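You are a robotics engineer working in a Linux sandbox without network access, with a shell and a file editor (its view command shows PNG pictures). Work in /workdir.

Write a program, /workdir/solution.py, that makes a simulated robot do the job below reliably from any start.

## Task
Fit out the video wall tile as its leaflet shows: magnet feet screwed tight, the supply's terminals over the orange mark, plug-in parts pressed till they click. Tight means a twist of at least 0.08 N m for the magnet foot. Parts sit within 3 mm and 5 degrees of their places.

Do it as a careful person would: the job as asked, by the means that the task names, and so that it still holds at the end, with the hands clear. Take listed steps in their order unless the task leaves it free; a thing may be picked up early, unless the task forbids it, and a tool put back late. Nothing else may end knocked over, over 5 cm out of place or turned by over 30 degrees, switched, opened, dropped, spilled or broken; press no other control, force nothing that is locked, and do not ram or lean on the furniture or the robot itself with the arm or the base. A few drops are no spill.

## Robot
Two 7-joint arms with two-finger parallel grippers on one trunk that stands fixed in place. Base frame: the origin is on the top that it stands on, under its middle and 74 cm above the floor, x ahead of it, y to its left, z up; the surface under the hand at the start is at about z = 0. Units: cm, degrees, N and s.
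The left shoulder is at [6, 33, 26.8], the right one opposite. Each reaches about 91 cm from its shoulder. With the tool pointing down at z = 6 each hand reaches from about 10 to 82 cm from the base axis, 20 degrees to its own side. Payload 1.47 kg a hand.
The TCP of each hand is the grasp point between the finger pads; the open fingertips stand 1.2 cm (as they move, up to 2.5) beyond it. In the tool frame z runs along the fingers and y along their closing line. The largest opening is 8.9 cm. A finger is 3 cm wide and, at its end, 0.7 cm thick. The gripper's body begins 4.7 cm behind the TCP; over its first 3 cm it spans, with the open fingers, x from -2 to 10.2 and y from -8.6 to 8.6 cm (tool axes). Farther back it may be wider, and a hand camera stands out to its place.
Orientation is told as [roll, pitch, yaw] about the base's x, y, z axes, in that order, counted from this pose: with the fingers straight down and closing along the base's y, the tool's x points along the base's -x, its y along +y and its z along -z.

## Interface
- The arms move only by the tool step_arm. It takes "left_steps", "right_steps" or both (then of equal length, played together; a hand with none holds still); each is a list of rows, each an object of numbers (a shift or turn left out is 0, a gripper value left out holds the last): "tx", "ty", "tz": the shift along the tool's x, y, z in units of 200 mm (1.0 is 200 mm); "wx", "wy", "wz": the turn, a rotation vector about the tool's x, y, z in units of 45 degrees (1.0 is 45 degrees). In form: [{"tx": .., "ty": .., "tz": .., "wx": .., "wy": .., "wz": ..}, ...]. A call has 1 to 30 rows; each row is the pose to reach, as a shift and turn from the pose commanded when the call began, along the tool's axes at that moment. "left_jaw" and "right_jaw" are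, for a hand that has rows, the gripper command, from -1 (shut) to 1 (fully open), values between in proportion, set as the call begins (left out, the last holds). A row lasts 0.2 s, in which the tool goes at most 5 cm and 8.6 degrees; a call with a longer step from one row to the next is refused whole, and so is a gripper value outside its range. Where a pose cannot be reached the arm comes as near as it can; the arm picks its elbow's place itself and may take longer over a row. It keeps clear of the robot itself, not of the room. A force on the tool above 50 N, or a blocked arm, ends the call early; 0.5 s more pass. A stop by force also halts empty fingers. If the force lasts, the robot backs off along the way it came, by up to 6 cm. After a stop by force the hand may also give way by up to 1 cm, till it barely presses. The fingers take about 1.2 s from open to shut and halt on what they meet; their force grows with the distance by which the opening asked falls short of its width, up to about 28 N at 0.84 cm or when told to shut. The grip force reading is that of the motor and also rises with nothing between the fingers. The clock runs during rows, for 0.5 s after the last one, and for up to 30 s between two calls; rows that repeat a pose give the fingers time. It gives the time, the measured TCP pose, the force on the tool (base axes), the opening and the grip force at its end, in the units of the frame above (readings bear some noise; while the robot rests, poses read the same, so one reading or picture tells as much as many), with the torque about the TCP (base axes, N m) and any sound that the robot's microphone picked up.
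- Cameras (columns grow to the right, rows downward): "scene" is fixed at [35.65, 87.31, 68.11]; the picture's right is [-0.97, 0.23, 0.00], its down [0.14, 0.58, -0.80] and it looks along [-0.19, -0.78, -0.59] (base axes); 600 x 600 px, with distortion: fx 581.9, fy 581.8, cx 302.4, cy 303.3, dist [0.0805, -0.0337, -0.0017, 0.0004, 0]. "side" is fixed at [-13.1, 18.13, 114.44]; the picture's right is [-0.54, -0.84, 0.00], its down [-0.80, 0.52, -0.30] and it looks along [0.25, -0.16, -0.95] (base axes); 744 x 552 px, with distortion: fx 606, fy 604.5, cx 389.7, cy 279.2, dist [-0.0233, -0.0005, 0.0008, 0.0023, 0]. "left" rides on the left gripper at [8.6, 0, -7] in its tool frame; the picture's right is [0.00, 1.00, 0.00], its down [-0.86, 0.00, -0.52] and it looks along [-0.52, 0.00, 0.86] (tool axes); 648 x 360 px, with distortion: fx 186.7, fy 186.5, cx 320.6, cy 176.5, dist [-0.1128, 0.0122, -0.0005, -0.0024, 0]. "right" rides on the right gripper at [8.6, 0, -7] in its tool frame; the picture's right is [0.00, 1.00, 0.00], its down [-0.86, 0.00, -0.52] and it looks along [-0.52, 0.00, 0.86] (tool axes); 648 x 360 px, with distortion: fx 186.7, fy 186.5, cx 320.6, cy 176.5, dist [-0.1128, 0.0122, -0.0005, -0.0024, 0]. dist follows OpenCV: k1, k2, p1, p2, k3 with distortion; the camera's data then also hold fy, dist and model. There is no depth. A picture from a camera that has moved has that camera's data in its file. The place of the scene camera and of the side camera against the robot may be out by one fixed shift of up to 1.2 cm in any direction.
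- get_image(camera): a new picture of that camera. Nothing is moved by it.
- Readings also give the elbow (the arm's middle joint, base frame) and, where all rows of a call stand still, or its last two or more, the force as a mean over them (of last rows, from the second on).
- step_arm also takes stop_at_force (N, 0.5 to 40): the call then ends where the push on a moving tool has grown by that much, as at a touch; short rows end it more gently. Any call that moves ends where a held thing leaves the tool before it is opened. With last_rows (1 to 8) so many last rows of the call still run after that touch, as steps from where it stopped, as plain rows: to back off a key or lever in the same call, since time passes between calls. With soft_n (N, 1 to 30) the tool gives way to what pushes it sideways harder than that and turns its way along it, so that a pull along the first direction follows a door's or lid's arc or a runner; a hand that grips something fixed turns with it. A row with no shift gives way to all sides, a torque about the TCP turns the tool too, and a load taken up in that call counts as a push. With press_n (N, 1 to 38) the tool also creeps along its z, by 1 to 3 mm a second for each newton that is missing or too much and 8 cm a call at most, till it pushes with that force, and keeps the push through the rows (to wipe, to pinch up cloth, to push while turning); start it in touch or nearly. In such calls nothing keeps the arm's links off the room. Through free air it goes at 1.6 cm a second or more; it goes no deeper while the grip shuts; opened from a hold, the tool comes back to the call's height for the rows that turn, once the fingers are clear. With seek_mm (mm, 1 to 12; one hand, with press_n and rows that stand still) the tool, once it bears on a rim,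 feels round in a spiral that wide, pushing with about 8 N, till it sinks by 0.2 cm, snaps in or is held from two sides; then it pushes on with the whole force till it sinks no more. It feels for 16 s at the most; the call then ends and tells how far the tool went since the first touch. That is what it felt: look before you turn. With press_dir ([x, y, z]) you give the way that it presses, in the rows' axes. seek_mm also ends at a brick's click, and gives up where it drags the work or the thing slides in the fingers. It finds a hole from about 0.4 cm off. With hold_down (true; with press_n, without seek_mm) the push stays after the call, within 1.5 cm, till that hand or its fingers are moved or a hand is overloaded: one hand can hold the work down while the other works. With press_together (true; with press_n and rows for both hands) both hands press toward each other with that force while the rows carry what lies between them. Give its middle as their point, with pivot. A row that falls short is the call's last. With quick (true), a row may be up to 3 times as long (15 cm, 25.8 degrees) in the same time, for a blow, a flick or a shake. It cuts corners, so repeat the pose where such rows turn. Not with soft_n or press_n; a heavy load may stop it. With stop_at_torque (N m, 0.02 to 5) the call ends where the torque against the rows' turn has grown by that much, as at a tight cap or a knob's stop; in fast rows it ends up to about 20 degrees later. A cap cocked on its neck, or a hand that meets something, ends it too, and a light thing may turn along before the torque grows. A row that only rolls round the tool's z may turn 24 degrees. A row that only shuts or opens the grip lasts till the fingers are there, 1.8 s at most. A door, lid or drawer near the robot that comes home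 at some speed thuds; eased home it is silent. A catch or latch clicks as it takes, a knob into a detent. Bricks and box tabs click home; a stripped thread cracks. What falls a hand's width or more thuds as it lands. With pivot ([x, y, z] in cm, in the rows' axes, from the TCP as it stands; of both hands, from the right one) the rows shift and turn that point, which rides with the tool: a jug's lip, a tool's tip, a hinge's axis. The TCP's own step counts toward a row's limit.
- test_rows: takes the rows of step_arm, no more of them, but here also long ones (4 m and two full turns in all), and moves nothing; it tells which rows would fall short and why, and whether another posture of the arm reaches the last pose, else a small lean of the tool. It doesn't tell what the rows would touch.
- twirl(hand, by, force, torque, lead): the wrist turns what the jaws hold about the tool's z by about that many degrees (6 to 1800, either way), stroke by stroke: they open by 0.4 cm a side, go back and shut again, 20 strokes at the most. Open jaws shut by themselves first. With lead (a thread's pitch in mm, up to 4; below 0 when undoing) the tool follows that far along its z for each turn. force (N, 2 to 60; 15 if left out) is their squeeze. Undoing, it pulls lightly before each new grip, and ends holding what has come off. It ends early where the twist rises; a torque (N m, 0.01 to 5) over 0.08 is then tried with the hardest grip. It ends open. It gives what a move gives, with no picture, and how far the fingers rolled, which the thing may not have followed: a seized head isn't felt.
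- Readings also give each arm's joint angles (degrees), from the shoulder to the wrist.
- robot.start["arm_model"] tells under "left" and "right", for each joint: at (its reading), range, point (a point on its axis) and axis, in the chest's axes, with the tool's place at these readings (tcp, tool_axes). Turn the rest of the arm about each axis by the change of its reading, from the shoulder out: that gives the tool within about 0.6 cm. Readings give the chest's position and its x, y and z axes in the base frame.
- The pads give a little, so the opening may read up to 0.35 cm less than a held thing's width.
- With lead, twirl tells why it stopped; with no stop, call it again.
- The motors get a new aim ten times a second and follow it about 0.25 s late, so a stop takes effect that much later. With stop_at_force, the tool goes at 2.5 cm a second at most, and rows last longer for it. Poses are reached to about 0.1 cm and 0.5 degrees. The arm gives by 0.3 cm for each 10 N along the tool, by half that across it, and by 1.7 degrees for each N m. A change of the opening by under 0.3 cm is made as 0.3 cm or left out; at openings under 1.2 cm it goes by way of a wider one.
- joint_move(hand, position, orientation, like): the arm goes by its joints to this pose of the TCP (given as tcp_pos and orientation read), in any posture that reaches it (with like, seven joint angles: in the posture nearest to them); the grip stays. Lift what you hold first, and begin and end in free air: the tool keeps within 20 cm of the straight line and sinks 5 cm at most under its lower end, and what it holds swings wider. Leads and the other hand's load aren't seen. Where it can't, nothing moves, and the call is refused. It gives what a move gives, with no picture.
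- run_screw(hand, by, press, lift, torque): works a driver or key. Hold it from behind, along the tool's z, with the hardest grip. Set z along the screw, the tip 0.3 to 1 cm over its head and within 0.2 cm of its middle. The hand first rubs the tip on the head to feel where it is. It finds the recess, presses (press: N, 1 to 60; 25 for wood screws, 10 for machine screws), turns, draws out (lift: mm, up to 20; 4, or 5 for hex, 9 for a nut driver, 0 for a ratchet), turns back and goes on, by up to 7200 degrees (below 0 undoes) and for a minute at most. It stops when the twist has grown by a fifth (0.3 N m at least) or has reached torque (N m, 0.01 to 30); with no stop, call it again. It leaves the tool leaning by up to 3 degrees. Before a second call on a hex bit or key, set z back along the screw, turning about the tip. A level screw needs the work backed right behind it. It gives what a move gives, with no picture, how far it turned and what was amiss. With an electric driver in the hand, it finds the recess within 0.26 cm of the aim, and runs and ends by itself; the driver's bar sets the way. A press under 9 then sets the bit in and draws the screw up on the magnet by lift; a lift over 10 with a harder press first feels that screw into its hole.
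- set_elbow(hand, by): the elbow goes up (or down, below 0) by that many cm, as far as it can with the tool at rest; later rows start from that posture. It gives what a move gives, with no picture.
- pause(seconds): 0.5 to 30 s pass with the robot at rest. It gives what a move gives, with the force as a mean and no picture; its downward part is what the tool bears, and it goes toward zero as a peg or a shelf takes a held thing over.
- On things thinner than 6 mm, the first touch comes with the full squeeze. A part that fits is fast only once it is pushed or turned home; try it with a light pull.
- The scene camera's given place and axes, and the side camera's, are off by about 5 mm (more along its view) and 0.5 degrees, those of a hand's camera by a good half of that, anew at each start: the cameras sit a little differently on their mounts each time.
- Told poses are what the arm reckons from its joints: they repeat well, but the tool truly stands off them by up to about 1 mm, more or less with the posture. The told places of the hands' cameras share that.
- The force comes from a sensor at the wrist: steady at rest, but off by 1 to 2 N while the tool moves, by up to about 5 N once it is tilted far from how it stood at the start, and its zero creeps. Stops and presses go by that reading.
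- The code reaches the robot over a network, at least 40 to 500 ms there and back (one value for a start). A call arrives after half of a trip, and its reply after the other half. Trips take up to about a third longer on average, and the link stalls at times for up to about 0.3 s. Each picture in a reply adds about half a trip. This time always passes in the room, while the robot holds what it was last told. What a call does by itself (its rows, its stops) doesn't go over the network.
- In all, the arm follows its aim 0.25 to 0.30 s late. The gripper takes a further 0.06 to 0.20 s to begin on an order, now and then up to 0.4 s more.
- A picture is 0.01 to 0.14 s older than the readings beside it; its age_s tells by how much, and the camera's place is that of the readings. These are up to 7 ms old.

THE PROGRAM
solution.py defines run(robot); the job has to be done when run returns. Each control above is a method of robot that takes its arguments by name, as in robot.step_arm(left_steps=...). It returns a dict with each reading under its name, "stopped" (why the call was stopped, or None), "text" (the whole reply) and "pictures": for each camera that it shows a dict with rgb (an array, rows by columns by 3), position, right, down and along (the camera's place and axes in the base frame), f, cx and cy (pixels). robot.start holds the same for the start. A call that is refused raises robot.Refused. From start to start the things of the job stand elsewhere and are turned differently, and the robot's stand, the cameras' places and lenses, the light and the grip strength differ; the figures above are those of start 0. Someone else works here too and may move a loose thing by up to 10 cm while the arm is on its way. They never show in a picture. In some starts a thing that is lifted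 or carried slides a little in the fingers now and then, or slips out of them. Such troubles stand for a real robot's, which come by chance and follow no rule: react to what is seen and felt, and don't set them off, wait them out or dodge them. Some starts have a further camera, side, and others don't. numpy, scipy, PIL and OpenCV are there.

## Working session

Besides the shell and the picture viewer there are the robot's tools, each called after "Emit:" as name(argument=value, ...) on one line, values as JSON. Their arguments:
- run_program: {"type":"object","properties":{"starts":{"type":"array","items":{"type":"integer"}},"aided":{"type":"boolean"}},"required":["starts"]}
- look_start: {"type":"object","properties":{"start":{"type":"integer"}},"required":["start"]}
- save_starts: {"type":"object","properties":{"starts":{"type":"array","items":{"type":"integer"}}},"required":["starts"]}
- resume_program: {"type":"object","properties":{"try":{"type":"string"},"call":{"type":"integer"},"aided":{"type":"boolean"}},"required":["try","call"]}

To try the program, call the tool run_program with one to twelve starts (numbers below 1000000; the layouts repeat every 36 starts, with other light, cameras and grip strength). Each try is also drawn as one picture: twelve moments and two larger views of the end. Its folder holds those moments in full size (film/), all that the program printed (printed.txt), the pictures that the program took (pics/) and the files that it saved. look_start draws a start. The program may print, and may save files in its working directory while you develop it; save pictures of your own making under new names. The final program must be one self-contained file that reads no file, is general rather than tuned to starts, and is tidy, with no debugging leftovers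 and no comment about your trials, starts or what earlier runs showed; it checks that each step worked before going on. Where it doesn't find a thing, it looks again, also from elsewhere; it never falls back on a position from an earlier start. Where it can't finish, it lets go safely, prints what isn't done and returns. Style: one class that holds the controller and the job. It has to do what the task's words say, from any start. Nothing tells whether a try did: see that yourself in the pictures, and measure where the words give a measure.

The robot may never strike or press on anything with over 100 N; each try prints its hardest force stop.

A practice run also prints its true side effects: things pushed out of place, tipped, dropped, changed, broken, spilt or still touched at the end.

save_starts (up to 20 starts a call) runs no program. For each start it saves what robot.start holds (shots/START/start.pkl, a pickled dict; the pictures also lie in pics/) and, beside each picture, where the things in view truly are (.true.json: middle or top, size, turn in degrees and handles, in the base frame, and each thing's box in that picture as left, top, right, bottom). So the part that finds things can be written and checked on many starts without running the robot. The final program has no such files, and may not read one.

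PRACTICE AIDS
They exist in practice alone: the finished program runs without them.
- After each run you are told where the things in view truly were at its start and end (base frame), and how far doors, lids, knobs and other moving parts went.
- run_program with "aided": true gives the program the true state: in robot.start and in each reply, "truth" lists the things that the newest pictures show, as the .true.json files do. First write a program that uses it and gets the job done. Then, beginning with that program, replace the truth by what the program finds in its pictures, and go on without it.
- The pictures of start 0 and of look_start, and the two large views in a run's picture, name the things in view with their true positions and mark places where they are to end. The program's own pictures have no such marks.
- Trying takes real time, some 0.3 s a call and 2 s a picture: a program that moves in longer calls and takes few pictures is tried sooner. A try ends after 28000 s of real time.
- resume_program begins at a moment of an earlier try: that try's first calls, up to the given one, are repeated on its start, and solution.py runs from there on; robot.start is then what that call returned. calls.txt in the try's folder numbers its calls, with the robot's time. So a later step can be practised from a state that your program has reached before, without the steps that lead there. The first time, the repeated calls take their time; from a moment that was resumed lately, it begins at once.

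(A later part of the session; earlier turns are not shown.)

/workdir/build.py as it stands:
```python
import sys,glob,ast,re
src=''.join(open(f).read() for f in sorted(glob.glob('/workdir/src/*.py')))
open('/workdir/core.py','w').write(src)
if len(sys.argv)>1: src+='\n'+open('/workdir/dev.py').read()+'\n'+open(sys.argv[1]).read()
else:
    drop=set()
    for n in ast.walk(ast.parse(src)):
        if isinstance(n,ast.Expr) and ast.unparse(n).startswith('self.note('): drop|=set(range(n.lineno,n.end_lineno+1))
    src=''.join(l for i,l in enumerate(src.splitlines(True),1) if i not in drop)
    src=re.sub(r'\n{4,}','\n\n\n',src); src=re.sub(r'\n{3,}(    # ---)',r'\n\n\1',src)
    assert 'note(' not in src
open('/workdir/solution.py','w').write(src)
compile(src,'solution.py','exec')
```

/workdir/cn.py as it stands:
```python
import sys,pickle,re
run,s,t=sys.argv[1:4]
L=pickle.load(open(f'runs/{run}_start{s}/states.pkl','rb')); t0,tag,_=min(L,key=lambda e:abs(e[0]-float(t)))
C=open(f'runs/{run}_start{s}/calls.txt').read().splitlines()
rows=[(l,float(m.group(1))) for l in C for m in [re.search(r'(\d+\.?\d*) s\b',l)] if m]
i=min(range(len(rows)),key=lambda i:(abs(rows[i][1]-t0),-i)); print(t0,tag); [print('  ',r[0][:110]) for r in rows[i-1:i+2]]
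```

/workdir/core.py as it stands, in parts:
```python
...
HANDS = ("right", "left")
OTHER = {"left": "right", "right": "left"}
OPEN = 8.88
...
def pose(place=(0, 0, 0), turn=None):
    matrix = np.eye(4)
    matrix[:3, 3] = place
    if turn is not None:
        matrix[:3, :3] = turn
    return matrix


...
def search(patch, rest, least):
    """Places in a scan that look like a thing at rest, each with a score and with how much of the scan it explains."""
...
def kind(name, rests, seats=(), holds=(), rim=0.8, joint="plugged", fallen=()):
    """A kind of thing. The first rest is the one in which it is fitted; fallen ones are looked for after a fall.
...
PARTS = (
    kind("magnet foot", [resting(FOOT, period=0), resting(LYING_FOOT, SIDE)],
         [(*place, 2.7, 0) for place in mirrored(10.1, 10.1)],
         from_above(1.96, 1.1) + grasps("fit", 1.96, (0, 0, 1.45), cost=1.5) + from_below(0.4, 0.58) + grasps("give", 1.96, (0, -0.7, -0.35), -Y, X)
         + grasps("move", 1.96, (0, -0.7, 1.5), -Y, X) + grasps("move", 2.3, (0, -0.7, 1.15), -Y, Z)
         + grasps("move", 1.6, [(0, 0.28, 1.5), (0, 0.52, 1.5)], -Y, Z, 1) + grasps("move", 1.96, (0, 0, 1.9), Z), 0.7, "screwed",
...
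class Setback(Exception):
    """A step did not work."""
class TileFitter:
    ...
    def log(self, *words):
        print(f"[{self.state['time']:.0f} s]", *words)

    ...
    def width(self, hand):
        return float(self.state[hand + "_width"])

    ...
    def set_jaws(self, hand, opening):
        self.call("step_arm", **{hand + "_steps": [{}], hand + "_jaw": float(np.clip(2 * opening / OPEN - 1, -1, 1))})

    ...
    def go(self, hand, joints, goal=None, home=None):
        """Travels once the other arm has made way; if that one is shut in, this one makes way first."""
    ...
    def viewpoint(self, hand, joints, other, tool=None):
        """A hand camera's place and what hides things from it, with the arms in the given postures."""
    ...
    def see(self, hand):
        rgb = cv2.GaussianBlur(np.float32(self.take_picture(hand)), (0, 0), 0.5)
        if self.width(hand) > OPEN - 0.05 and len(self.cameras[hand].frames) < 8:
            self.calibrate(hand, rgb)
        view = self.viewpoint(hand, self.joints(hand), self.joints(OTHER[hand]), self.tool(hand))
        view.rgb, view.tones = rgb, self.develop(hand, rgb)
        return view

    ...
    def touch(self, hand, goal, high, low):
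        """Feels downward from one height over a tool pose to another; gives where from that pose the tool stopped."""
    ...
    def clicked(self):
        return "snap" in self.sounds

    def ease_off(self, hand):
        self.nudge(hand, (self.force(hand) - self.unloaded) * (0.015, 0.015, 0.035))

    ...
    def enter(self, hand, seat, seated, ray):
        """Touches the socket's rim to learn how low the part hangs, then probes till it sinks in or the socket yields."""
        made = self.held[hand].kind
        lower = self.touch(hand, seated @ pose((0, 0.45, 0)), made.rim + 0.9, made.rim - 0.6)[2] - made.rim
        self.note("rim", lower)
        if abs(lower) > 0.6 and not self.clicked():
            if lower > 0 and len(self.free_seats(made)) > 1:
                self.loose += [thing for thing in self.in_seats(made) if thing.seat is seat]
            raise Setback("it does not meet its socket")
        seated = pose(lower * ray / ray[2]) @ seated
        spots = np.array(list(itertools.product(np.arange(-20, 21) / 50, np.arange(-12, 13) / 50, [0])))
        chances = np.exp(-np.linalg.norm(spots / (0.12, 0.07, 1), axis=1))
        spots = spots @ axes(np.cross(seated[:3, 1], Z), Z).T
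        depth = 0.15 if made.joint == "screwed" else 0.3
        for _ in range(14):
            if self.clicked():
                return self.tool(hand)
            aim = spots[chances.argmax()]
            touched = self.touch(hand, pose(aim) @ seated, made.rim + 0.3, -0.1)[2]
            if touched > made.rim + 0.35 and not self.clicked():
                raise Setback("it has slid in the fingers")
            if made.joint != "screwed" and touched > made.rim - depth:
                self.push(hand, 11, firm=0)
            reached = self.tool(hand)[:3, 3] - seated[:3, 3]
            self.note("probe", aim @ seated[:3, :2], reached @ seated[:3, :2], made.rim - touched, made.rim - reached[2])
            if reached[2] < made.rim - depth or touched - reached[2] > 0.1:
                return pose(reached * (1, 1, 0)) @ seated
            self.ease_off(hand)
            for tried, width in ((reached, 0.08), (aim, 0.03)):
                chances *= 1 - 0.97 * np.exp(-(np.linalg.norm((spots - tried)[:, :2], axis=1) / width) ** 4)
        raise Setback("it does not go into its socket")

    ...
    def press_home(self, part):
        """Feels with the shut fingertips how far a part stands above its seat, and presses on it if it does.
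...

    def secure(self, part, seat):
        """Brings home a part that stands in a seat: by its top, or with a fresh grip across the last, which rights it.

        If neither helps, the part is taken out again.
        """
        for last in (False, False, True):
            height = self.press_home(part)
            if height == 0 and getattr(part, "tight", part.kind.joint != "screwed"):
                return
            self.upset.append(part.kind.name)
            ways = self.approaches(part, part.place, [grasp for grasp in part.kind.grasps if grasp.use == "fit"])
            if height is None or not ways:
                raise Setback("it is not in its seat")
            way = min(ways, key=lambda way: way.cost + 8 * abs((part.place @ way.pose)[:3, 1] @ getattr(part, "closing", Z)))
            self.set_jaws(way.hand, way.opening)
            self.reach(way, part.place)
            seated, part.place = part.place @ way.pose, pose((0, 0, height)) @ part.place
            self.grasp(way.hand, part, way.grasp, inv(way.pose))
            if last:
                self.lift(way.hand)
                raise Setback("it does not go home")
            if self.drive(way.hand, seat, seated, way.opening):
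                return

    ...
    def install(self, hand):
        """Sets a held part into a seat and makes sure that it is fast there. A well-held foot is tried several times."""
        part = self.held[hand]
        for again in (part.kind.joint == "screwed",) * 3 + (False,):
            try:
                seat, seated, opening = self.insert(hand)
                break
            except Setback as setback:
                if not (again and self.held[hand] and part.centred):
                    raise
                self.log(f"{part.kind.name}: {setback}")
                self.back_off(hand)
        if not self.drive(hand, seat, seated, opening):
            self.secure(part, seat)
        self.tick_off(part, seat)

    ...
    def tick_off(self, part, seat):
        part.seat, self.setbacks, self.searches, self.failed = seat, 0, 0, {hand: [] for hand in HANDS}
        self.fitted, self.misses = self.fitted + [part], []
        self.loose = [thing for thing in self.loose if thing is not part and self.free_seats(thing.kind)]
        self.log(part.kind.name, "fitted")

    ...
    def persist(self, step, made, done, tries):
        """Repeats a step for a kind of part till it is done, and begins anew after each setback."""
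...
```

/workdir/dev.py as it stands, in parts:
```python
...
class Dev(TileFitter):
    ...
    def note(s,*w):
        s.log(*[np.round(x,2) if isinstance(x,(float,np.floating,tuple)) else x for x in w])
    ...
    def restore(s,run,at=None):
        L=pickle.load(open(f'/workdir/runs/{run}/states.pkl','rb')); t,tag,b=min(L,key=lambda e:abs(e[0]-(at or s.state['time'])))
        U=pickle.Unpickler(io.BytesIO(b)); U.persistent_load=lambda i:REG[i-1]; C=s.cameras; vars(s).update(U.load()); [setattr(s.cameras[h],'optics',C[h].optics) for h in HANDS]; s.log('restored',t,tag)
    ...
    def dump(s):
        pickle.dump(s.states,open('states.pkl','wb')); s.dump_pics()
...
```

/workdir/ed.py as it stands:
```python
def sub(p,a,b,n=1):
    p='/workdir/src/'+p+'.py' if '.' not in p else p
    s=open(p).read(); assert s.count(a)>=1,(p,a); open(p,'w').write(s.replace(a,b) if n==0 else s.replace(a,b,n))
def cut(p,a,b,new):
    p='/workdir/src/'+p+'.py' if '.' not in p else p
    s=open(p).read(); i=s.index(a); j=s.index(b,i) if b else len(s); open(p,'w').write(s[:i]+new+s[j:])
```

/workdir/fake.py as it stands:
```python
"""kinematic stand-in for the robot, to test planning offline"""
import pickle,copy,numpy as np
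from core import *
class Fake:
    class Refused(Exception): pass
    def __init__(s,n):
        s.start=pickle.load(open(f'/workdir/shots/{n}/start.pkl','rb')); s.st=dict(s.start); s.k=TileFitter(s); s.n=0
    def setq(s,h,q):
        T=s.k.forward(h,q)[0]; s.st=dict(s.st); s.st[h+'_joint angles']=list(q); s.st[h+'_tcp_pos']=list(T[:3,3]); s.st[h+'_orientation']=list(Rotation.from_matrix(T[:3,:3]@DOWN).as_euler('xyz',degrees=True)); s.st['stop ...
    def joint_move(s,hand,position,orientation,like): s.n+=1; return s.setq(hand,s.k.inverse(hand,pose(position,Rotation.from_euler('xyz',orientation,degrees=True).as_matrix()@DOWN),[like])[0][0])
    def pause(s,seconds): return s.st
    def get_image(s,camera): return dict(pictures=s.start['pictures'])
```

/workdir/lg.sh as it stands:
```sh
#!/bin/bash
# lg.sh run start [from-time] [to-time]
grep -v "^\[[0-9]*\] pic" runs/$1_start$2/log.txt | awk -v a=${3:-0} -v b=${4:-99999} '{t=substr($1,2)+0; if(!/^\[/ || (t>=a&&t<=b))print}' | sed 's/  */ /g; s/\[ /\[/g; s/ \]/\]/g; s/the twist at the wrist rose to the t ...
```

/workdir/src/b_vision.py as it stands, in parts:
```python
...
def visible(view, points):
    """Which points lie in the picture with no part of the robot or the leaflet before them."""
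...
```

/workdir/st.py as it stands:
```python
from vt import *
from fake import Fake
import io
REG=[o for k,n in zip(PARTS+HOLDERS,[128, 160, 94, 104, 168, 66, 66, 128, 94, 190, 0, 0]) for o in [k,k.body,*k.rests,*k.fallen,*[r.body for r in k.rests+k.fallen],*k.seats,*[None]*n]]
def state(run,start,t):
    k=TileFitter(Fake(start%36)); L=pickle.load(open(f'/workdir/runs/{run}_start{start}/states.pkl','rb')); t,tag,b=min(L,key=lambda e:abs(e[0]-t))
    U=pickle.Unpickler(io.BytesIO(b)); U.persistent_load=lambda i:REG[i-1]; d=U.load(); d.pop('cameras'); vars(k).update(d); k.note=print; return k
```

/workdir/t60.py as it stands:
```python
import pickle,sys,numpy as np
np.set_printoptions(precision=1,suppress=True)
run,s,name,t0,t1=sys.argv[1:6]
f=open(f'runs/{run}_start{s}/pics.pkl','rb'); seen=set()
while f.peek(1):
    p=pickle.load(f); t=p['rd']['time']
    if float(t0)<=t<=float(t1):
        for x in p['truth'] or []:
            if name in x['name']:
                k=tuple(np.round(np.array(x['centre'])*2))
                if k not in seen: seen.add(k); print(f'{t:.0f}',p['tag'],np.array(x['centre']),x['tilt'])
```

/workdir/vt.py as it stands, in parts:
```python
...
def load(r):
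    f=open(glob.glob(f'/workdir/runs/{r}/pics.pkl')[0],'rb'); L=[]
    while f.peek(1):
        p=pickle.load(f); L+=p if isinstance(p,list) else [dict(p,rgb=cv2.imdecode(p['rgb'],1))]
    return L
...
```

```bash
cd /workdir; cat src/g_look.py src/h_find.py
```

```text
    # ------------------------------------------------------------------ looking

    def read_camera(self, hand):
        picture = self.robot.get_image(camera=hand)["pictures"][hand]
        optics = dict(focal=np.array([picture["f"], picture["fy"]]), centre=np.array([picture["cx"], picture["cy"]]),
                      lens=picture["dist"], size=np.array(picture["rgb"].shape[1::-1]))
        return Record(optics=optics, mount=MOUNT, gain=np.ones(3), frames=[], table=[])

    def viewpoint(self, hand, joints, other, tool=None):
        """A hand camera's place and what hides things from it, with the arms in the given postures."""
        tool, width = (self.forward(hand, joints)[0], OPEN) if tool is None else (tool, self.width(hand))
        own, own_radii, links = self.arm_spheres(hand, joints, OPEN)
        far, far_radii, far_links = self.arm_spheres(OTHER[hand], other, OPEN)
        beyond_fingers = (far_links < 7) | (far_radii > 2.2)
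        balls = np.vstack([np.c_[own[0], own_radii][links < 6], np.c_[far[0], far_radii][beyond_fingers], TRUNK])
        screens = [(gripper_shape(width), tool),
                   (gripper_shape(self.width(OTHER[hand])), self.forward(OTHER[hand], other)[0])]
        if self.leaflet is not None:
            screens.append((LEAFLET, self.leaflet @ LEAFLET_LEAN))
        return Record(hand=hand, joints=joints, other=other, tool=tool, camera=tool @ self.cameras[hand].mount, screens=screens,
                      balls=balls, **self.cameras[hand].optics)

    def take_picture(self, hand):
        self.call("pause", seconds=0.5)
        return self.robot.get_image(camera=hand)["pictures"][hand]["rgb"]

    def see(self, hand):
        rgb = cv2.GaussianBlur(np.float32(self.take_picture(hand)), (0, 0), 0.5)
        if self.width(hand) > OPEN - 0.05 and len(self.cameras[hand].frames) < 8:
            self.calibrate(hand, rgb)
        view = self.viewpoint(hand, self.joints(hand), self.joints(OTHER[hand]), self.tool(hand))
        view.rgb, view.tones = rgb, self.develop(hand, rgb)
        return view

    def see_again(self, old):
        """A picture with both arms as they stood for an earlier one, which is developed anew to match it; or None."""
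        if not self.go(old.hand, old.joints, old.tool, old.other):
            return None
        self.set_jaws(old.hand, OPEN)
        view = self.see(old.hand)
        old.camera, old.tones = old.tool @ self.cameras[old.hand].mount, self.develop(old.hand, old.rgb)
        return view

    def develop(self, hand, rgb):
        """A picture's tones, exposed so that the table has its usual brightness."""
        rgb = rgb * np.float32(self.cameras[hand].gain)
        some = rgb[10:290:4, 80:570:4].reshape(-1, 3)
        table = some[is_table(tone(some))]
        return tone(rgb * (sum(PALETTE["table"]) / np.percentile(table.sum(1), 60) if len(table) > 400 else 1))

    def calibrate(self, hand, rgb):
        """Takes a camera's colour balance from the table and its seat on the hand from the open fingers."""
        camera = self.cameras[hand]
        camera.frames.append(rgb)
        middle = rgb[20:190:3, 150:500:3].reshape(-1, 3)
        camera.table += list(middle[is_table(tone(middle))])
        if len(camera.table) > 200:
            camera.gain = PALETTE["table"] / np.median(camera.table, axis=0)
        view = self.viewpoint(hand, self.joints(hand), self.joints(OTHER[hand]), np.eye(4))
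        view.camera, view.screens, view.balls = MOUNT, [], np.zeros((0, 4))
        view.tones = tone(np.mean(camera.frames, axis=0) * camera.gain)
        pads, support = align(OPEN_PADS, np.eye(4), [view], (0.3, 0.3, 0.3, 0, 0, 0),
                              reaches=(12, 8, 5, 3, 2, 1.5))
        if support > 0.7:
            camera.mount = inv(pads) @ MOUNT

    def calibrate_both(self):
        """Lets a camera that has hardly been used look at the table, so that it is calibrated before it guides a grasp."""
        for hand, camera in self.cameras.items():
            views = []
            for side in (1, 0.6, 1.2, 0.8, 0.4):
                if len(camera.frames) < 2 or camera.mount is MOUNT:
                    views += filter(None, [self.look_at((32, side * self.arms[hand].points[0, 1], 0), 30, [hand], views)])

    def look_at(self, point, distance, hands=HANDS, unlike=()):
        """A picture of a point from as steeply above as can be; with unlike, from another side than those views."""
        point, options = np.array(point, float), []
        back = pose(-carry(MOUNT, distance * unit((0, -0.36, 1))))
        tools = np.array([pose(point, rot("z", yaw) @ rot("x", roll) @ rot("y", -lean) @ DOWN) @ back
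                          for yaw in range(0, 360, 30)
                          for lean, roll in ((-8, 0), (10, 0), (28, 0), (-28, 0), (0, 25), (0, -25))])
        sights = unit((tools @ MOUNT)[:, :3, 3] - point)
        slant = np.degrees(np.arccos(sights[:, 2])) / 15
        for view in unlike:
            apart = np.degrees(np.arccos(np.clip(sights @ unit(view.camera[:3, 3] - point), -1, 1)))
            slant += np.maximum(35 - apart, 0) / 5
        for hand in hands:
            joints, reached = self.postures(hand, tools)
            room = np.minimum(self.room_clearance(hand, joints, self.obstacles(), OPEN),
                              self.best_clearance(hand, joints, OPEN))
            cost = slant + self.strain(joints) + np.abs(joints - self.joints(hand)).max(1) / 150
            cost += 4 * self.failures_near(hand, joints) + np.maximum(3 - room, 0)
            cost += (not self.waits_at(OTHER[hand])) + (self.arm_clearance(hand, joints, self.homes[OTHER[hand]][0]) < 6)
            options += [(cost[index], hand, joints[index]) for index in np.flatnonzero(reached & (room > 1.5))]
        around = point + [(0, 0, 0), (1.5, 0, 0), (-1.5, 0, 0), (0, 1.5, 0), (0, -1.5, 0)]
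        for _, hand, joints in sorted(options, key=lambda option: option[0])[:25]:
            if visible(self.viewpoint(hand, joints, self.homes[OTHER[hand]][1]), around).all() and self.go(hand, joints):
                if self.width(hand) < OPEN - 0.05:
                    self.set_jaws(hand, OPEN)
                return self.see(hand)
        return None

    # ------------------------------------------------------------------ finding things

    def find_tile(self):
        """Finds the tile from high up, then measures it and the leaflet from near."""
        for spot in ((32, -15), (32, -40), (32, 10), (32, -65), (32, 35), (50, -15), (15, -15)):
            view = self.look_at((*spot, 0), 44)
            for find in search(scan(view, [], spot, 90), TILE_REST, 0.45)[:2] if view else []:
                near = self.look_at(carry(find.place, (-4, 0, 2)), 30) or view
                place, support = align(TILE, find.place, [near], (1, 1, 0, 0, 0, 6), reaches=(8, 6, 4, 3, 2, 1.5))
                if support > 0.45:
                    face, support = align(LEAFLET, place @ pose((15.9, 0, 0)) @ LEAFLET_LEAN, [near, view],
                                          (1.5, 1.5, 0, 0, 0, 2), reaches=(12, 8, 5, 3, 2))
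                    self.tile, self.leaflet = place, face @ inv(LEAFLET_LEAN)
                    return
        raise Setback("the tile is not to be found")

    def fixed_things(self):
        return [Record(body=TILE, place=self.tile), Record(body=FIXTURE, place=self.tile),
                Record(body=LEAFLET_STAND, place=self.leaflet)] + self.fitted

    def ground_things(self):
        return self.fixed_things() + self.holders

    def on_bench(self, points):
        """Which points lie over this job's part of the table."""
        local = carry(inv(self.tile), points)
        posts = np.min([np.linalg.norm((points - arm.points[0])[:, :2], axis=1) for arm in self.arms.values()], axis=0)
        return ((points[:, 0] > -4.8) & (local[:, 0] < 36) & (local[:, 1] > -56) & (local[:, 1] < 52)
                & (np.abs(local[:, :2]).max(1) > 12.5) & (posts > 6.5))

    def on_bench_or_tile(self, points):
        return self.on_bench(points) | (np.abs(carry(inv(self.tile), points)[..., :2]).max(-1) < 16)

    def rests_of(self, *kinds):
        return [rest for made in kinds for rest in made.rests + made.fallen * (made.name in self.upset)]

    def detect(self, looks, size, rests, known, least, within=None):
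        """The things in squares of some views. What explains most of a picture is believed first."""
        finds, believed = [], []
        for view, centre in looks:
            patch = scan(view, known, centre, size, within or self.on_bench)
            finds += [find for rest in rests for find in search(patch, rest, min(least, 0.42))]
        for find in sorted(finds, key=lambda find: -find.gain):
            ray = middle(find) + np.outer(np.arange(-2, 3, 0.4), unit(find.view.camera[:3, 3] - middle(find)))
            if (box_distances(ray, blocks_of(believed)).min() > 0.3 and box_distances(middle(find), self.room()) > 0.2
                    and all(np.linalg.norm(middle(find) - middle(thing)) > 1.5 for thing in believed)):
                find.place = align(find.body, find.place, [find.view], (0.4, 0.4, 0, 0, 0, 8), reaches=(3, 2, 1.5))[0]
                find.like = likeness(find.view, find.body, find.place, known)
                if find.like > least:
                    believed.append(find)
        return believed

    def detect_parts(self, looks, size, sought=None):
        """The parts in some views. For one that has fallen, the tile is searched too and less likeness will do."""
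        known = self.ground_things()
        finds = self.detect(looks, size, self.rests_of(*filter(self.free_seats, PARTS)), known, 0.56)
        if sought and sought.name in self.upset:
            others = known + [find for find in finds if find.kind is not sought]
            faint = self.detect(looks, size, self.rests_of(sought), others, 0.33, self.on_bench_or_tile)
            finds += [find for find in faint if box_distances(middle(find), blocks_of(finds)) > 1
                      and box_distances(middle(find), blocks_of(self.fitted)) > 0]
            for find in self.in_seats(sought):
                find.like = max(likeness(view, find.body, find.place, known) for view, _ in looks)
                finds += [find] if find.like > 0.45 else []
        return self.discount(finds)

    def in_seats(self, made):
        """Parts of a kind as they would stand loose in the mouths of its free sockets."""
        return [Record(kind=made, rest=made.rests[0], body=made.body, like=1.9, traced=True, seat=seat,
                       place=pose((0, 0, 0.6 * made.rim)) @ self.tile @ seat) for seat in self.free_seats(made)]

    def others(self, part):
        """The loose parts beside one: of each kind the likeliest finds, as many as are still to be fitted."""
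        finds = [thing for thing in sorted(self.loose, key=lambda thing: -thing.like) if thing is not part and thing.like > 0.5]
        return [thing for made in PARTS for thing in
                [thing for thing in finds if thing.kind is made][:max(len(self.free_seats(made)) - (part.kind is made), 0)]]

    def discount(self, finds):
        """Lowers the belief in finds where a closer look has shown nothing before."""
        for find, (made, point) in itertools.product(finds, self.phantoms):
            find.like *= 0.8 if find.kind is made and np.linalg.norm((middle(find) - point)[:2]) < 1.5 else 1
        return sorted(finds, key=lambda find: -find.like)

    def find_holders(self, looks):
        """Takes the best match for each holder; one found earlier stays unless the new match is nearly as good."""
        known = self.fixed_things()
        finds = [find for view, centre in looks for patch in [scan(view, known, centre, 44, self.on_bench)]
                 for rest in self.rests_of(*HOLDERS) for find in search(patch, rest, 0.6)]
        for find in finds:
            find.place, support = align(find.body, find.place, [find.view], (1, 1, 0, 0, 0, 8), reaches=(8, 5, 3, 2, 1.5))
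            find.like = support + likeness(find.view, find.body, find.place, known)
        ranked = sorted(self.holders + finds, key=lambda find: find.like - 0.2 * any(find is old for old in self.holders))
        self.holders = list({holder.kind.name: holder for holder in ranked if holder.like > 1.2}.values())

    def survey(self, spots, sought=None):
        """Looks at spots given in the tile's frame and notes all that lies about."""
        points = [carry(self.tile, (*spot, 0)) for spot in spots]
        looks = [(view, point) for point in points for view in [self.look_at(point, 30)] if view]
        self.find_holders(looks)
        self.loose, self.album = self.detect_parts(looks, 44, sought), self.album or looks

    def trace(self, made, near):
        """Takes pictures of the first survey again: what has turned up since may be a part that has got lost."""
        added, finds = self.fitted + [thing for thing in self.loose if thing.kind is not made and thing.like > 1], []
        for old, point in sorted(self.album, key=lambda look: np.linalg.norm(look[1] - near)):
            view = self.see_again(old)
            if view:
                patch = since(old, scan(view, self.ground_things() + added, point, 44, self.on_bench_or_tile), added)
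                fresh = [find for rest in self.rests_of(made) for find in search(patch, rest, 0.2)]
                for find in fresh:
                    find.like, find.traced = find.score * (1 + unit(view.camera[:3, 3] - middle(find))[2]), True
                finds += self.discount(fresh)
            if max((find.like for find in finds), default=0) > 1.4:
                break
        traced = []
        for find in sorted(finds, key=lambda find: -find.like):
            if len(traced) < 2 and box_distances(middle(find), blocks_of(traced)) > 1.5:
                traced.append(find)
        self.note("traced", *[(*middle(find).round(1), find.like) for find in traced])
        self.loose = traced + [thing for thing in self.loose
                               if thing.kind is not made or box_distances(middle(thing), blocks_of(traced)) > 1]

    def examine(self, thing):
        """Finds a part anew in near views, and how it rests. One that was traced is sure to be near its spot."""
        first = self.look_at(middle(thing), 19) or self.look_at(middle(thing), 27) or self.look_at(middle(thing), 38)
        if first is None:
            thing.like -= 0.3
            raise Setback("no camera gets a view of it")
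        traced, finds = getattr(thing, "traced", False), self.detect_parts([(first, middle(thing))], 30, thing.kind)
        finds = [find for find in finds if np.linalg.norm((middle(find) - middle(thing))[:2]) < 13]
        thing.like = likeness(first, thing.body, thing.place, self.ground_things()) - 0.15
        part = min([thing] + [find for find in finds if find.kind is thing.kind],
                   key=lambda find: np.linalg.norm((middle(find) - middle(thing))[:2]) - (4 if traced else 30) * find.like)
        finds = [part] + [find for find in finds if box_distances(middle(find), blocks_of([part])) > 0.3]
        self.loose = [find for find in finds if find is not part] + [
            old for old in self.loose if old is not thing and box_distances(middle(old), blocks_of(finds)) > 0.7]
        views = [first]
        for _ in range(2):
            view = self.look_at(middle(part), 17, [first.hand], views) or self.look_at(middle(part), 20, unlike=views)
            views += [view] if view else []
            fit = self.measure(part, views)
            if fit.score > 1.35 and not fit.tilted or fit.score < 0.7:
                break
        if fit.score < 1.05 - 0.2 * traced - 0.01 * self.setbacks:
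            self.phantoms.append((part.kind, middle(part)))
            raise Setback("it is not where it was thought to be")
        part.rest, part.body, part.place, part.tilted = fit.rest, fit.rest.body, fit.place, fit.tilted
        part.like, part.traced, part.score = 0.8 - 0.02 * self.setbacks, traced, fit.score
        self.loose = [part] + [thing for thing in self.loose
                               if box_distances(carry(thing.place, thing.body.core), blocks_of([part])).min() > 0]
        return part

    def measure(self, part, views):
        """Tries each way that a part may rest against some views; gives the one that fits best."""
        known, solid = self.ground_things() + self.others(part), blocks_of(self.fixed_things()[:2] + self.holders)
        solid += self.room()

        def tried(rest, place, freedom, tilted=False):
            place, support = align(rest.body, place, views, freedom, place[:3, :3] if tilted else np.eye(3),
                                   (7, 5, 3, 2, 1.5) if tilted else (5, 3, 2, 1.5))
            looks = np.mean([likeness(view, rest.body, place, known) for view in views])
            points = carry(place, rest.body.points)
            on_table = abs(points[:, 2].min()) < 0.05
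            borne = points[:, 2].min() > -0.3 and box_distances(points - (0, 0, 0.45), blocks_of(known)).min() < 0
            core = carry(place, rest.body.core)
            buried = box_distances(core, solid).min() < -0.05
            impossible = box_distances(core, blocks_of(self.fitted)).min() < -0.05 or box_distances(core.mean(0), solid) < -0.1
            return Record(rest=rest, place=place, tilted=tilted,
                          score=support + looks - 0.06 * tilted - 0.3 * (not (borne or on_table and not tilted))
                          - 0.4 * buried - impossible)

        sight = views[0].camera[:3, 3] - middle(part)
        lowest = carry(part.place, part.body.corners)[:, 2].min()
        places = [pose(sight * (height - lowest) / sight[2]) @ part.place for height in np.arange(0, lowest + 3, 0.3)]
        likeliest = max(places, key=lambda place: likeness(views[-1], part.body, place, known))
        trials = [tried(rest, place @ inv(part.rest.pose) @ flat(0, 0, 0, yaw) @ rest.pose,
                        (0.4, 0.4, rise, 0, 0, 12 if rest.period else 0))
                  for place, rise in ((places[0], 0), (likeliest, 0.3)) for rest in self.rests_of(part.kind)
                  for yaw in range(0, rest.period or 1, 90 if rest is part.rest or part.rest.period else 30)]
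        best = max(trials, key=lambda trial: trial.score)
        trials += [tried(best.rest, best.place @ pose(shift * X), (0.4, 0.4, 0.1, 0, 0, 5))
                   for shift in (-1.6, -0.8, 0.8, 1.6) if part.body.radius > 3.5]
        trials.sort(key=lambda trial: -trial.score)
        leans = [np.eye(3)] + [rot(axis, angle) for axis in "xy" for angle in (-35, -17, 17, 35)]
        freedom = (0.4, 0.4, 0.4, 10, 10, 0 if len(part.kind.turns) > 2 else 10)
        for level in trials[:1 if trials[0].score > 1.45 else 3]:
            centre = pose(carry(level.place, level.rest.body.middle), (level.place @ inv(level.rest.pose))[:3, :3])
            for lean in leans[:1 if trials[0].score > 1.45 else None]:
                place = centre @ pose(turn=lean) @ inv(centre) @ level.place
                sunk = min(carry(place, level.rest.body.corners)[:, 2].min(), 0)
                trial = tried(level.rest, pose(-sight * sunk / sight[2]) @ place, freedom, True)
                trials += [trial] if gap(trial.place, level.place)[1] > 4 else []
        best = max(trials, key=lambda trial: trial.score)
        self.note("measured", [best.rest is r for r in self.rests_of(part.kind)].index(True), carry(best.place, best.rest.body.middle), np.sort([t.score for t in trials])[::-1][:3], "TILTED" * best.tilted, np.degrees(np.arccos(best.place[2, 2].clip(-1, 1))))
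        return best
```

```bash
cd /workdir; python3 t60.py 074 169 "locating pin" 2880 3300 | tail -8 | cut -c1-200; cat t77.py; grep -n "pic" runs/074_start169/log.txt | awk -F'[][]' '$2>2880 && $2<3200' | tr '\n' ' ' | cut -c1-900; python3 t77.py 074 169 "(53,12,1)" 2894 3123 3129 3196
```

```text
2894 see_again [52.7 11.5  1.2] 41
2894 see_again [ 47.1 -14.3   4.1] 3
3161 examine [53.7 13.1  0.6] 90
import pickle,sys,numpy as np,cv2
from core import *
run,s=sys.argv[1:3]; pt=np.array(eval(sys.argv[3]),float); ts=[float(x) for x in sys.argv[4:]]
f=open(f'runs/{run}_start{s}/pics.pkl','rb'); P=[]
while f.peek(1): P.append(pickle.load(f))
out=[]
for t in ts:
    p=min(P,key=lambda p:abs(p['rd']['time']-t)); im=cv2.imdecode(p['rgb'],1)[...,::-1]
    d=pt-p['position']; c=np.array([d@p['right'],d@p['down'],d@p['along']])
    u=cv2.projectPoints(c[None],np.zeros(3),np.zeros(3),np.array([[p['f'],0,p['cx']],[0,p['fy'],p['cy']],[0,0,1]]),np.array(p['dist']))[0][0,0]
    x,y=int(np.clip(u[0]-50,0,548)),int(np.clip(u[1]-50,0,260)); out.append(cv2.resize(im[y:y+100,x:x+100],None,fx=4,fy=4,interpolation=cv2.INTER_CUBIC)); print(p['rd']['time'],p['tag'],np.round(d,0))
cv2.imwrite('v/a.png',np.hstack(out))
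392:[2894] pic 138 see_again r 402:[2900] pic 139 survey r 403:[2904] pic 140 survey r 404:[2914] pic 141 survey l 405:[2918] pic 142 survey l 406:[2920] pic 143 survey l 407:[2924] pic 144 survey l 408:[2927] pic 145 survey l 409:[2938] pic 146 survey r 410:[2940] pic 147 survey r 411:[2944] pic 148 survey r 416:[2967] pic 149 examine r 417:[2971] pic 150 examine r 419:[2980] pic 151 examine r 423:[2986] pic 152 examine r 424:[2990] pic 153 examine r 428:[2996] pic 154 examine r 429:[3000] pic 155 examine r 433:[3007] pic 156 examine r 434:[3011] pic 157 examine r 436:[3018] pic 158 examine r 440:[3027] pic 159 see_again r 441:[3031] pic 160 see_again r 451:[3036] pic 161 examine r 452:[3039] pic 162 examine r 454:[3046] pic 163 examine r 460:[3054] pic 164 survey r 461:[3057] pic 165 survey r 462:[3062] pic 166 survey r 463:[3065] pic 167 survey r 464:[3073] pic 168 survey r 465:[3076]
2894.3 see_again [ 14.  12. -29.]
3122.9 examine [  1.  -8. -16.]
3128.7 examine [  1.  -8. -16.]
3196.5 see_again [ 14.  12. -29.]
```

View /workdir/v/a.png

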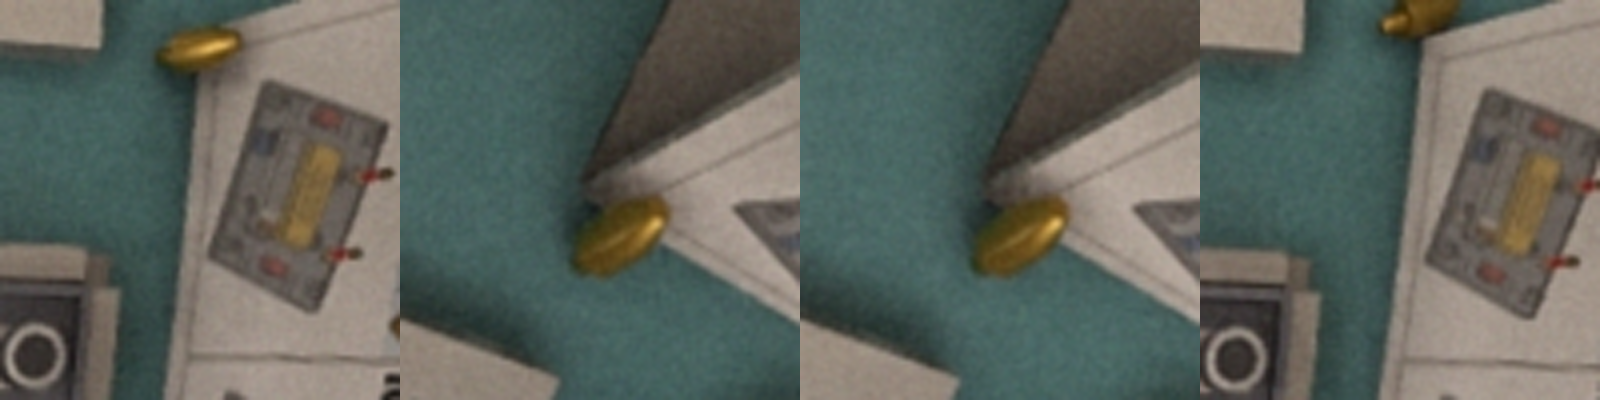

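```bash
cd /workdir; cat > e7.py <<'E'
from ed import *
sub('g_look','''        for _, hand, joints in sorted(options, key=lambda option: option[0])[:25]:
            if visible(self.viewpoint(hand, joints, self.homes[OTHER[hand]][1]), around).all() and self.go(hand, joints):
                if self.width(hand) < OPEN - 0.05:
                    self.set_jaws(hand, OPEN)
                return self.see(hand)
        return None
''','''        options = [(cost + 3 * (~shown).sum(), hand, joints)
                   for cost, hand, joints in sorted(options, key=lambda option: option[0])[:40]
                   for shown in [visible(self.viewpoint(hand, joints, self.homes[OTHER[hand]][1]), around)] if shown[0]]
        for _, hand, joints in sorted(options, key=lambda option: option[0])[:20]:
            if self.go(hand, joints):
                if self.width(hand) < OPEN - 0.05:
                    self.set_jaws(hand, OPEN)
                return self.see(hand)
        return None
''')
sub('k_fit','''        made = self.held[hand].kind
        lower = self.touch(hand, seated @ pose((0, 0.45, 0)), made.rim + 0.9, made.rim - 0.6)[2] - made.rim
        self.note("rim", lower)
        if abs(lower) > 0.6 and not self.clicked():''','''        made = self.held[hand].kind
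        lowest = -np.clip(made.rim, 0.6, 0.8)
        lower = self.touch(hand, seated @ pose((0, 0.45, 0)), made.rim + 0.9, made.rim + lowest - 0.1)[2] - made.rim
        self.note("rim", lower)
        if not (lowest < lower < 0.6 or self.clicked()):''')
sub('k_fit','''        depth = 0.15 if made.joint == "screwed" else 0.3
''','''        level, depth = made.rim, 0.15 if made.joint == "screwed" else 0.3
''')
sub('k_fit','''            if made.joint != "screwed" and touched > made.rim - depth:''','''            if made.joint != "screwed" and touched > level - depth:''')
sub('k_fit','''            if reached[2] < made.rim - depth or touched - reached[2] > 0.1:
                return pose(reached * (1, 1, 0)) @ seated
            self.ease_off(hand)
''','''            if reached[2] < level - depth or touched - reached[2] > 0.1:
                return pose(reached * (1, 1, 0)) @ seated
            # Each push may slide the part a little way up between the fingers.
            level = min(level, reached[2] + 0.12)
            self.ease_off(hand)
''')
sub('k_fit','''    def secure(self, part, seat):
        """Brings home a part that stands in a seat: by its top, or with a fresh grip across the last, which rights it.

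        If neither helps, the part is taken out again.
        """
        for last in (False, False, True):
            height = self.press_home(part)
''','''    def secure(self, part, seat, seen=False):
        """Brings home a part that stands in a seat: by its top, or with a fresh grip across the last, which rights it.

        If neither helps, the part is taken out again. seen: a picture has just shown it in its seat.
        """
        for last in (False, False, True):
            height = self.press_home(part)
            if height == 0 and part.kind.joint == "plugged" and not (seen or self.clicked()):
                self.upset.append(part.kind.name)
                raise Setback("it is down, but no click was heard")
''')
sub('l_job','''                self.secure(part, seat)
                return self.tick_off(part, seat)''','''                self.secure(part, seat, seen=True)
                return self.tick_off(part, seat)''')
E
python3 e7.py; grep -n "def visible" -A16 src/b_vision.py; python3 cn.py 074 169 2894; python3 cn.py 074 178 2472; python3 - <<'E'
import pickle
for s in (169,178): print([(round(t),g) for t,g,_ in pickle.load(open(f'/workdir/runs/074_start{s}/states.pkl','rb'))][-34:])
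E
grep -c "top " runs/07[24]*/log.txt | tr '\n' ' '; grep -h -B3 -A3 "\] top " runs/07[24]*/log.txt | grep -E "fitted" | awk '{$1="";print}' | sort | uniq -c
```

```text
130:def visible(view, points):
131-    """Which points lie in the picture with no part of the robot or the leaflet before them."""
132-    pixels = project(view, points)
133-    shown = ((pixels > 5) & (pixels < view.size - 6)).all(-1)
134-    eye = view.camera[:3, 3]
135-    for body, place in view.screens:
136-        shown[shown] = cast(body, carry(inv(place), eye), carry(inv(place), points[shown]))[1] > 0.98
137-    sight, to_balls = np.float32(points[shown] - eye), np.float32(view.balls[:, :3] - eye)
138-    along = unit(sight).astype(np.float32) @ to_balls.T
139-    shown[shown] = ~(((to_balls ** 2).sum(1) - along ** 2 < view.balls[:, 3] ** 2) & (along > 0)
140-                     & (along < np.linalg.norm(sight, axis=1)[:, None])).any(1)
141-    return shown
142-
143-
144-def find_edges(view, body, place, reach):
145-    """Looks for the body's outlines in a picture, up to reach pixels to either side of where they should be."""
146-    eye = carry(inv(place), view.camera[:3, 3])
2894.3 advance
   1444 2893.2 s step_arm
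   1445 2894.3 s pause
   1446 2894.4 s get_image
2268.9 install
   1048 2266.8 s step_arm
   1049 2268.9 s step_arm
   1050 2271.3 s joint_move
[(2674, 'advance'), (2711, 'advance'), (2767, 'install'), (2807, 'advance'), (2872, 'install'), (2883, 'advance'), (2894, 'advance'), (2894, 'advance'), (2894, 'advance'), (2894, 'advance'), (2944, 'advance'), (2944, 'advance'), (2980, 'advance'), (2990, 'advance'), (3000, 'advance'), (3018, 'advance'), (3031, 'advance'), (3031, 'advance'), (3031, 'advance'), (3031, 'advance'), (3046, 'advance'), (3046, 'advance'), (3091, 'advance'), (3156, 'advance'), (3165, 'advance'), (3165, 'advance'), (3165, 'advance'), (3178, 'advance'), (3196, 'advance'), (3196, 'advance'), (3196, 'advance'), (3196, 'advance'), (3232, 'advance'), (3232, 'advance')]
[(139, 'install'), (355, 'advance'), (391, 'install'), (578, 'advance'), (626, 'install'), (809, 'advance'), (845, 'install'), (1028, 'advance'), (1059, 'install'), (1098, 'advance'), (1128, 'install'), (1168, 'advance'), (1196, 'install'), (1242, 'advance'), (1286, 'install'), (1327, 'advance'), (1357, 'install'), (1420, 'advance'), (1453, 'install'), (1490, 'advance'), (1528, 'install'), (1570, 'advance'), (1646, 'install'), (1704, 'advance'), (1714, 'advance'), (1781, 'install'), (1824, 'advance'), (1869, 'advance'), (1928, 'install'), (2001, 'advance'), (2062, 'advance'), (2133, 'install'), (2204, 'advance'), (2269, 'install')]
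runs/072_start155/log.txt:4 runs/072_start156/log.txt:5 runs/072_start157/log.txt:2 runs/072_start158/log.txt:6 runs/072_start159/log.txt:4 runs/072_start160/log.txt:3 runs/072_start161/log.txt:4 runs/072_start162/log.txt:10 runs/072_start163/log.txt:5 runs/072_start164/log.txt:5 runs/072_start165/log.txt:0 runs/072_start166/log.txt:2 runs/074_start168/log.txt:8 runs/074_start169/log.txt:8 runs/074_start170/log.txt:2 runs/074_start171/log.txt:4 runs/074_start172/log.txt:3 runs/074_start174/log.txt:6 runs/074_start175/log.txt:3 runs/074_start176/log.txt:5 runs/074_start177/log.txt:7 runs/074_start178/log.txt:6 runs/074_start179/log.txt:2 runs/074_start201/log.txt:4       1  carrying handle fitted
      2  hub board fitted
     23  hub cover fitted
     16  locating pin fitted
     14  magnet foot fitted
     23  power supply fitted
      8  receiving card fitted
     10  side lock fitted
      1  the tile is fitted out
```

```bash
cd /workdir; python3 - <<'E'
import glob,re
for f in sorted(glob.glob('runs/07[24]*/log.txt')):
    L=open(f).read().split('\n'); seg=[]
    for l in L:
        if ' -- ' in l: seg=[]
        seg.append(l)
        m=re.search(r'\] (hub board|receiving card|power inlet|power outlet|side lock|locating pin|carrying handle) fitted',l)
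        if m and not any('snap' in s for s in seg): print(f,l,[s for s in seg if re.search(r'\] (push|top|at|rim) ',s)])
E
cat > job2.py <<'E'
CASES=[('074_start169',2883,8),('074_start178',2268.9,9)]
def run(robot):
    s=Dev(robot); name,t,i=min(CASES,key=lambda c:abs(c[1]-s.state['time'])); s.restore(name,t); made=PARTS[i]; n=len(s.fitted)
    s.failed={h:[] for h in HANDS}; s.misses=[]
    try:
        for h in HANDS:
            if s.held[h]:
                try: s.install(h)
                except Setback as e: s.log('setback',e)
        if len(s.fitted)==n: s.persist(s.advance,made,lambda _:len(s.fitted)>n,20)
    except Exception:
        import traceback; s.log(traceback.format_exc()); print('EXC')
    s.dump()
E
python3 build.py job2.py; python3 - <<'E'
from st import *
import time
k=state('074',169,2894); 
for f in (lambda:[visible(k.viewpoint('left',k.joints('left'),k.homes['right'][1]),np.array([(40,40,0.)]*5)) for _ in range(40)],):
    t=time.time(); f(); print(time.time()-t)
E
python3 cn.py 074 169 2883
```

```text
runs/072_start160/log.txt [1988] locating pin fitted ['[1940] rim 0.26', '[1957] push [-2.3 -3.  20.3]  -0.05 [-0.08 -0.08] 8', '[1958] at [-0.1  -0.04 -0.2 ]', '[1970] top left 0.46', '[1986] push [-2.7 -3.8 45.5]  0.65 [-0.04 -0.14] 20']
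runs/074_start178/log.txt [2532] carrying handle fitted ['[2292] rim -0.6', '[2472] push [-1.2  1.2 37.5]  0.57 [-0.01 -0.03] 13', '[2472] at [-0.24  0.21  0.39]', '[2485] top left 0.9', '[2506] push [-2.2  0.3 46.7]  1.18 [-0.03  0.  ] 21', '[2530] top right -0.11']
0.10215926170349121
2882.8 advance
   1438 2881.6 s joint_move
   1439 2882.8 s step_arm
   1440 2884.5 s joint_move
```

```bash
cd /workdir; ./lg.sh 072 160 1930 1990 | cut -c1-260
```

```text
[1935] TRUE left [-0.25 -0.08 0.24] tilt 2 0.1
[1935] in hand [-0.11 -0.] -4.16 0.65 0.7
[1940] rim 0.26
[1950] probe [0. 0.] [0.03 0.02] 0.01 0.22
[1957] push [-2.3 -3. 20.3] -0.05 [-0.08 -0.08] 8
[1958] at [-0.1 -0.04 -0.2]
[1970] top left 0.46
[1986] push [-2.7 -3.8 45.5] 0.65 [-0.04 -0.14] 20
[1988] locating pin fitted
[1988] -- locating pin
```

Emit:
resume_program(try="runs/074_start169", call=1439, aided=true)

```text
start 169: the program ran to its end; ended at 3240 s after 231 calls; force stops 0; side effects: none; picture: runs/075_start169/film.png
truly, at the start (base frame, cm): power supply middle [32.9, -34.9, 1.5], turned -10.0 degrees; hub cover middle [44.4, -47.4, 1.5], turned 37.0 degrees; magnet foot middle [54.7, 27.4, 1.2], turned 6.0 degrees; magnet foot middle [32.6, 8.4, 1.2], turned -2.0 degrees; magnet foot middle [17.4, 9.0, 1.2], turned 61.0 degrees; magnet foot middle [30.4, 32.3, 1.2], turned 111.0 degrees; locating pin middle [16.7, 15.7, 0.7], turned -131.0 degrees; locating pin middle [11.5, 16.7, 0.7], turned -74.0 degrees; side lock middle [15.4, -4.9, 0.8], turned -31.0 degrees; side lock middle [48.4, 31.7, 0.8], turned 7.0 degrees; power inlet middle [48.4, -28.7, 1.4], turned 4.0 degrees; power outlet middle [26.0, -42.2, 1.4], turned -122.0 degrees; carrying handle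 middle [39.6, 27.5, 0.7], turned -147.0 degrees; hub board middle [16.2, -33.9, 0.9], turned 78.0 degrees; receiving card middle [18.7, -46.0, 0.8], turned -71.0 degrees; tile leaflet middle [62.4, -8.8, 13.3], turned -91.0 degrees
truly, at the end (base frame, cm): power supply middle [31.2, -9.0, 3.9], turned -90.0 degrees; hub cover middle [37.8, -9.1, 3.9], turned -90.0 degrees; magnet foot middle [26.4, 1.0, 3.9], turned 133.0 degrees; magnet foot middle [46.6, -19.2, 3.9], turned -10.0 degrees; magnet foot middle [26.4, -19.2, 3.9], turned 134.0 degrees; magnet foot middle [46.6, 1.0, 3.9], turned 79.0 degrees; locating pin middle [47.0, -3.8, 4.1], turned -56.0 degrees; locating pin middle [47.1, -14.3, 4.1], turned 52.0 degrees; side lock middle [36.5, 1.1, 3.7], turned 90.0 degrees; side lock middle [36.5, -19.3, 3.8], turned -90.0 degrees; power inlet middle [26.3, -4.5, 4.0], turned 49.0 degrees; power outlet middle [26.3, -13.7, 4.0], turned 134.0 degrees; carrying handle middle [39.6, 27.5, 0.7], turned -147.0 degrees; video wall tile middle [36.5, -9.1, 2.2], turned -90.0 degrees; tile leaflet middle [62.5, -8.8, 13.3], turned -91.0 degrees; lock holder middle [43.5, 18.0, 0.7], turned -90.0 degrees
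```

Emit:
resume_program(try="runs/074_start178", call=1049, aided=true)

```text
start 178: the program ran to its end; ended at 2444 s after 152 calls; force stops 0; side effects: none; picture: runs/076_start178/film.png
truly, at the start (base frame, cm): power supply middle [16.7, -47.1, 1.5], turned -94.0 degrees; hub cover middle [40.4, -31.4, 1.5], turned 175.0 degrees; magnet foot middle [36.2, 7.3, 1.2], turned -86.0 degrees; magnet foot middle [52.7, 21.2, 1.2], turned 95.0 degrees; magnet foot middle [37.1, 33.3, 1.2], turned 160.0 degrees; magnet foot middle [9.9, 7.1, 1.2], turned 150.0 degrees; locating pin middle [8.8, 18.2, 0.7], turned -7.0 degrees; locating pin middle [35.5, 16.6, 0.7], turned 46.0 degrees; side lock middle [44.8, 29.8, 0.8], turned 149.0 degrees; side lock middle [18.4, -0.3, 0.8], turned 138.0 degrees; power inlet middle [13.6, -20.3, 1.4], turned 125.0 degrees; power outlet middle [26.1, -40.0, 1.4], turned -124.0 degrees; carrying handle middle [24.8, 32.0, 0.7], turned 180.0 degrees; hub board middle [37.3, -47.2, 0.9], turned 40.0 degrees; receiving card middle [51.5, -52.3, 0.8], turned -65.0 degrees; video wall tile middle [36.5, -9.0, 2.2], turned -90.0 degrees
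truly, at the end (base frame, cm): power supply middle [31.2, -9.1, 3.9], turned -90.0 degrees; hub cover middle [37.8, -9.1, 3.9], turned -90.0 degrees; magnet foot middle [46.6, 1.1, 3.9], turned -71.0 degrees; magnet foot middle [26.4, 1.1, 3.9], turned -69.0 degrees; magnet foot middle [26.4, -19.1, 3.9], turned -163.0 degrees; magnet foot middle [46.6, -19.1, 3.9], turned 173.0 degrees; locating pin middle [47.0, -3.8, 4.1], turned 11.0 degrees; locating pin middle [46.9, -14.2, 4.5], turned -37.0 degrees; side lock middle [36.5, 1.2, 3.7], turned -90.0 degrees; side lock middle [36.5, -19.2, 3.7], turned -90.0 degrees; power inlet middle [26.2, -4.4, 4.1], turned -77.0 degrees; power outlet middle [26.3, -13.6, 4.0], turned -177.0 degrees; carrying handle middle [43.5, -9.0, 4.7], turned 90.0 degrees; hub board middle [37.9, -9.0, 3.4], turned 90.0 degrees; receiving card middle [37.9, -9.0, 4.0], turned 90.0 degrees; video wall tile middle [36.5, -9.0, 2.2], turned -90.0 degrees
```

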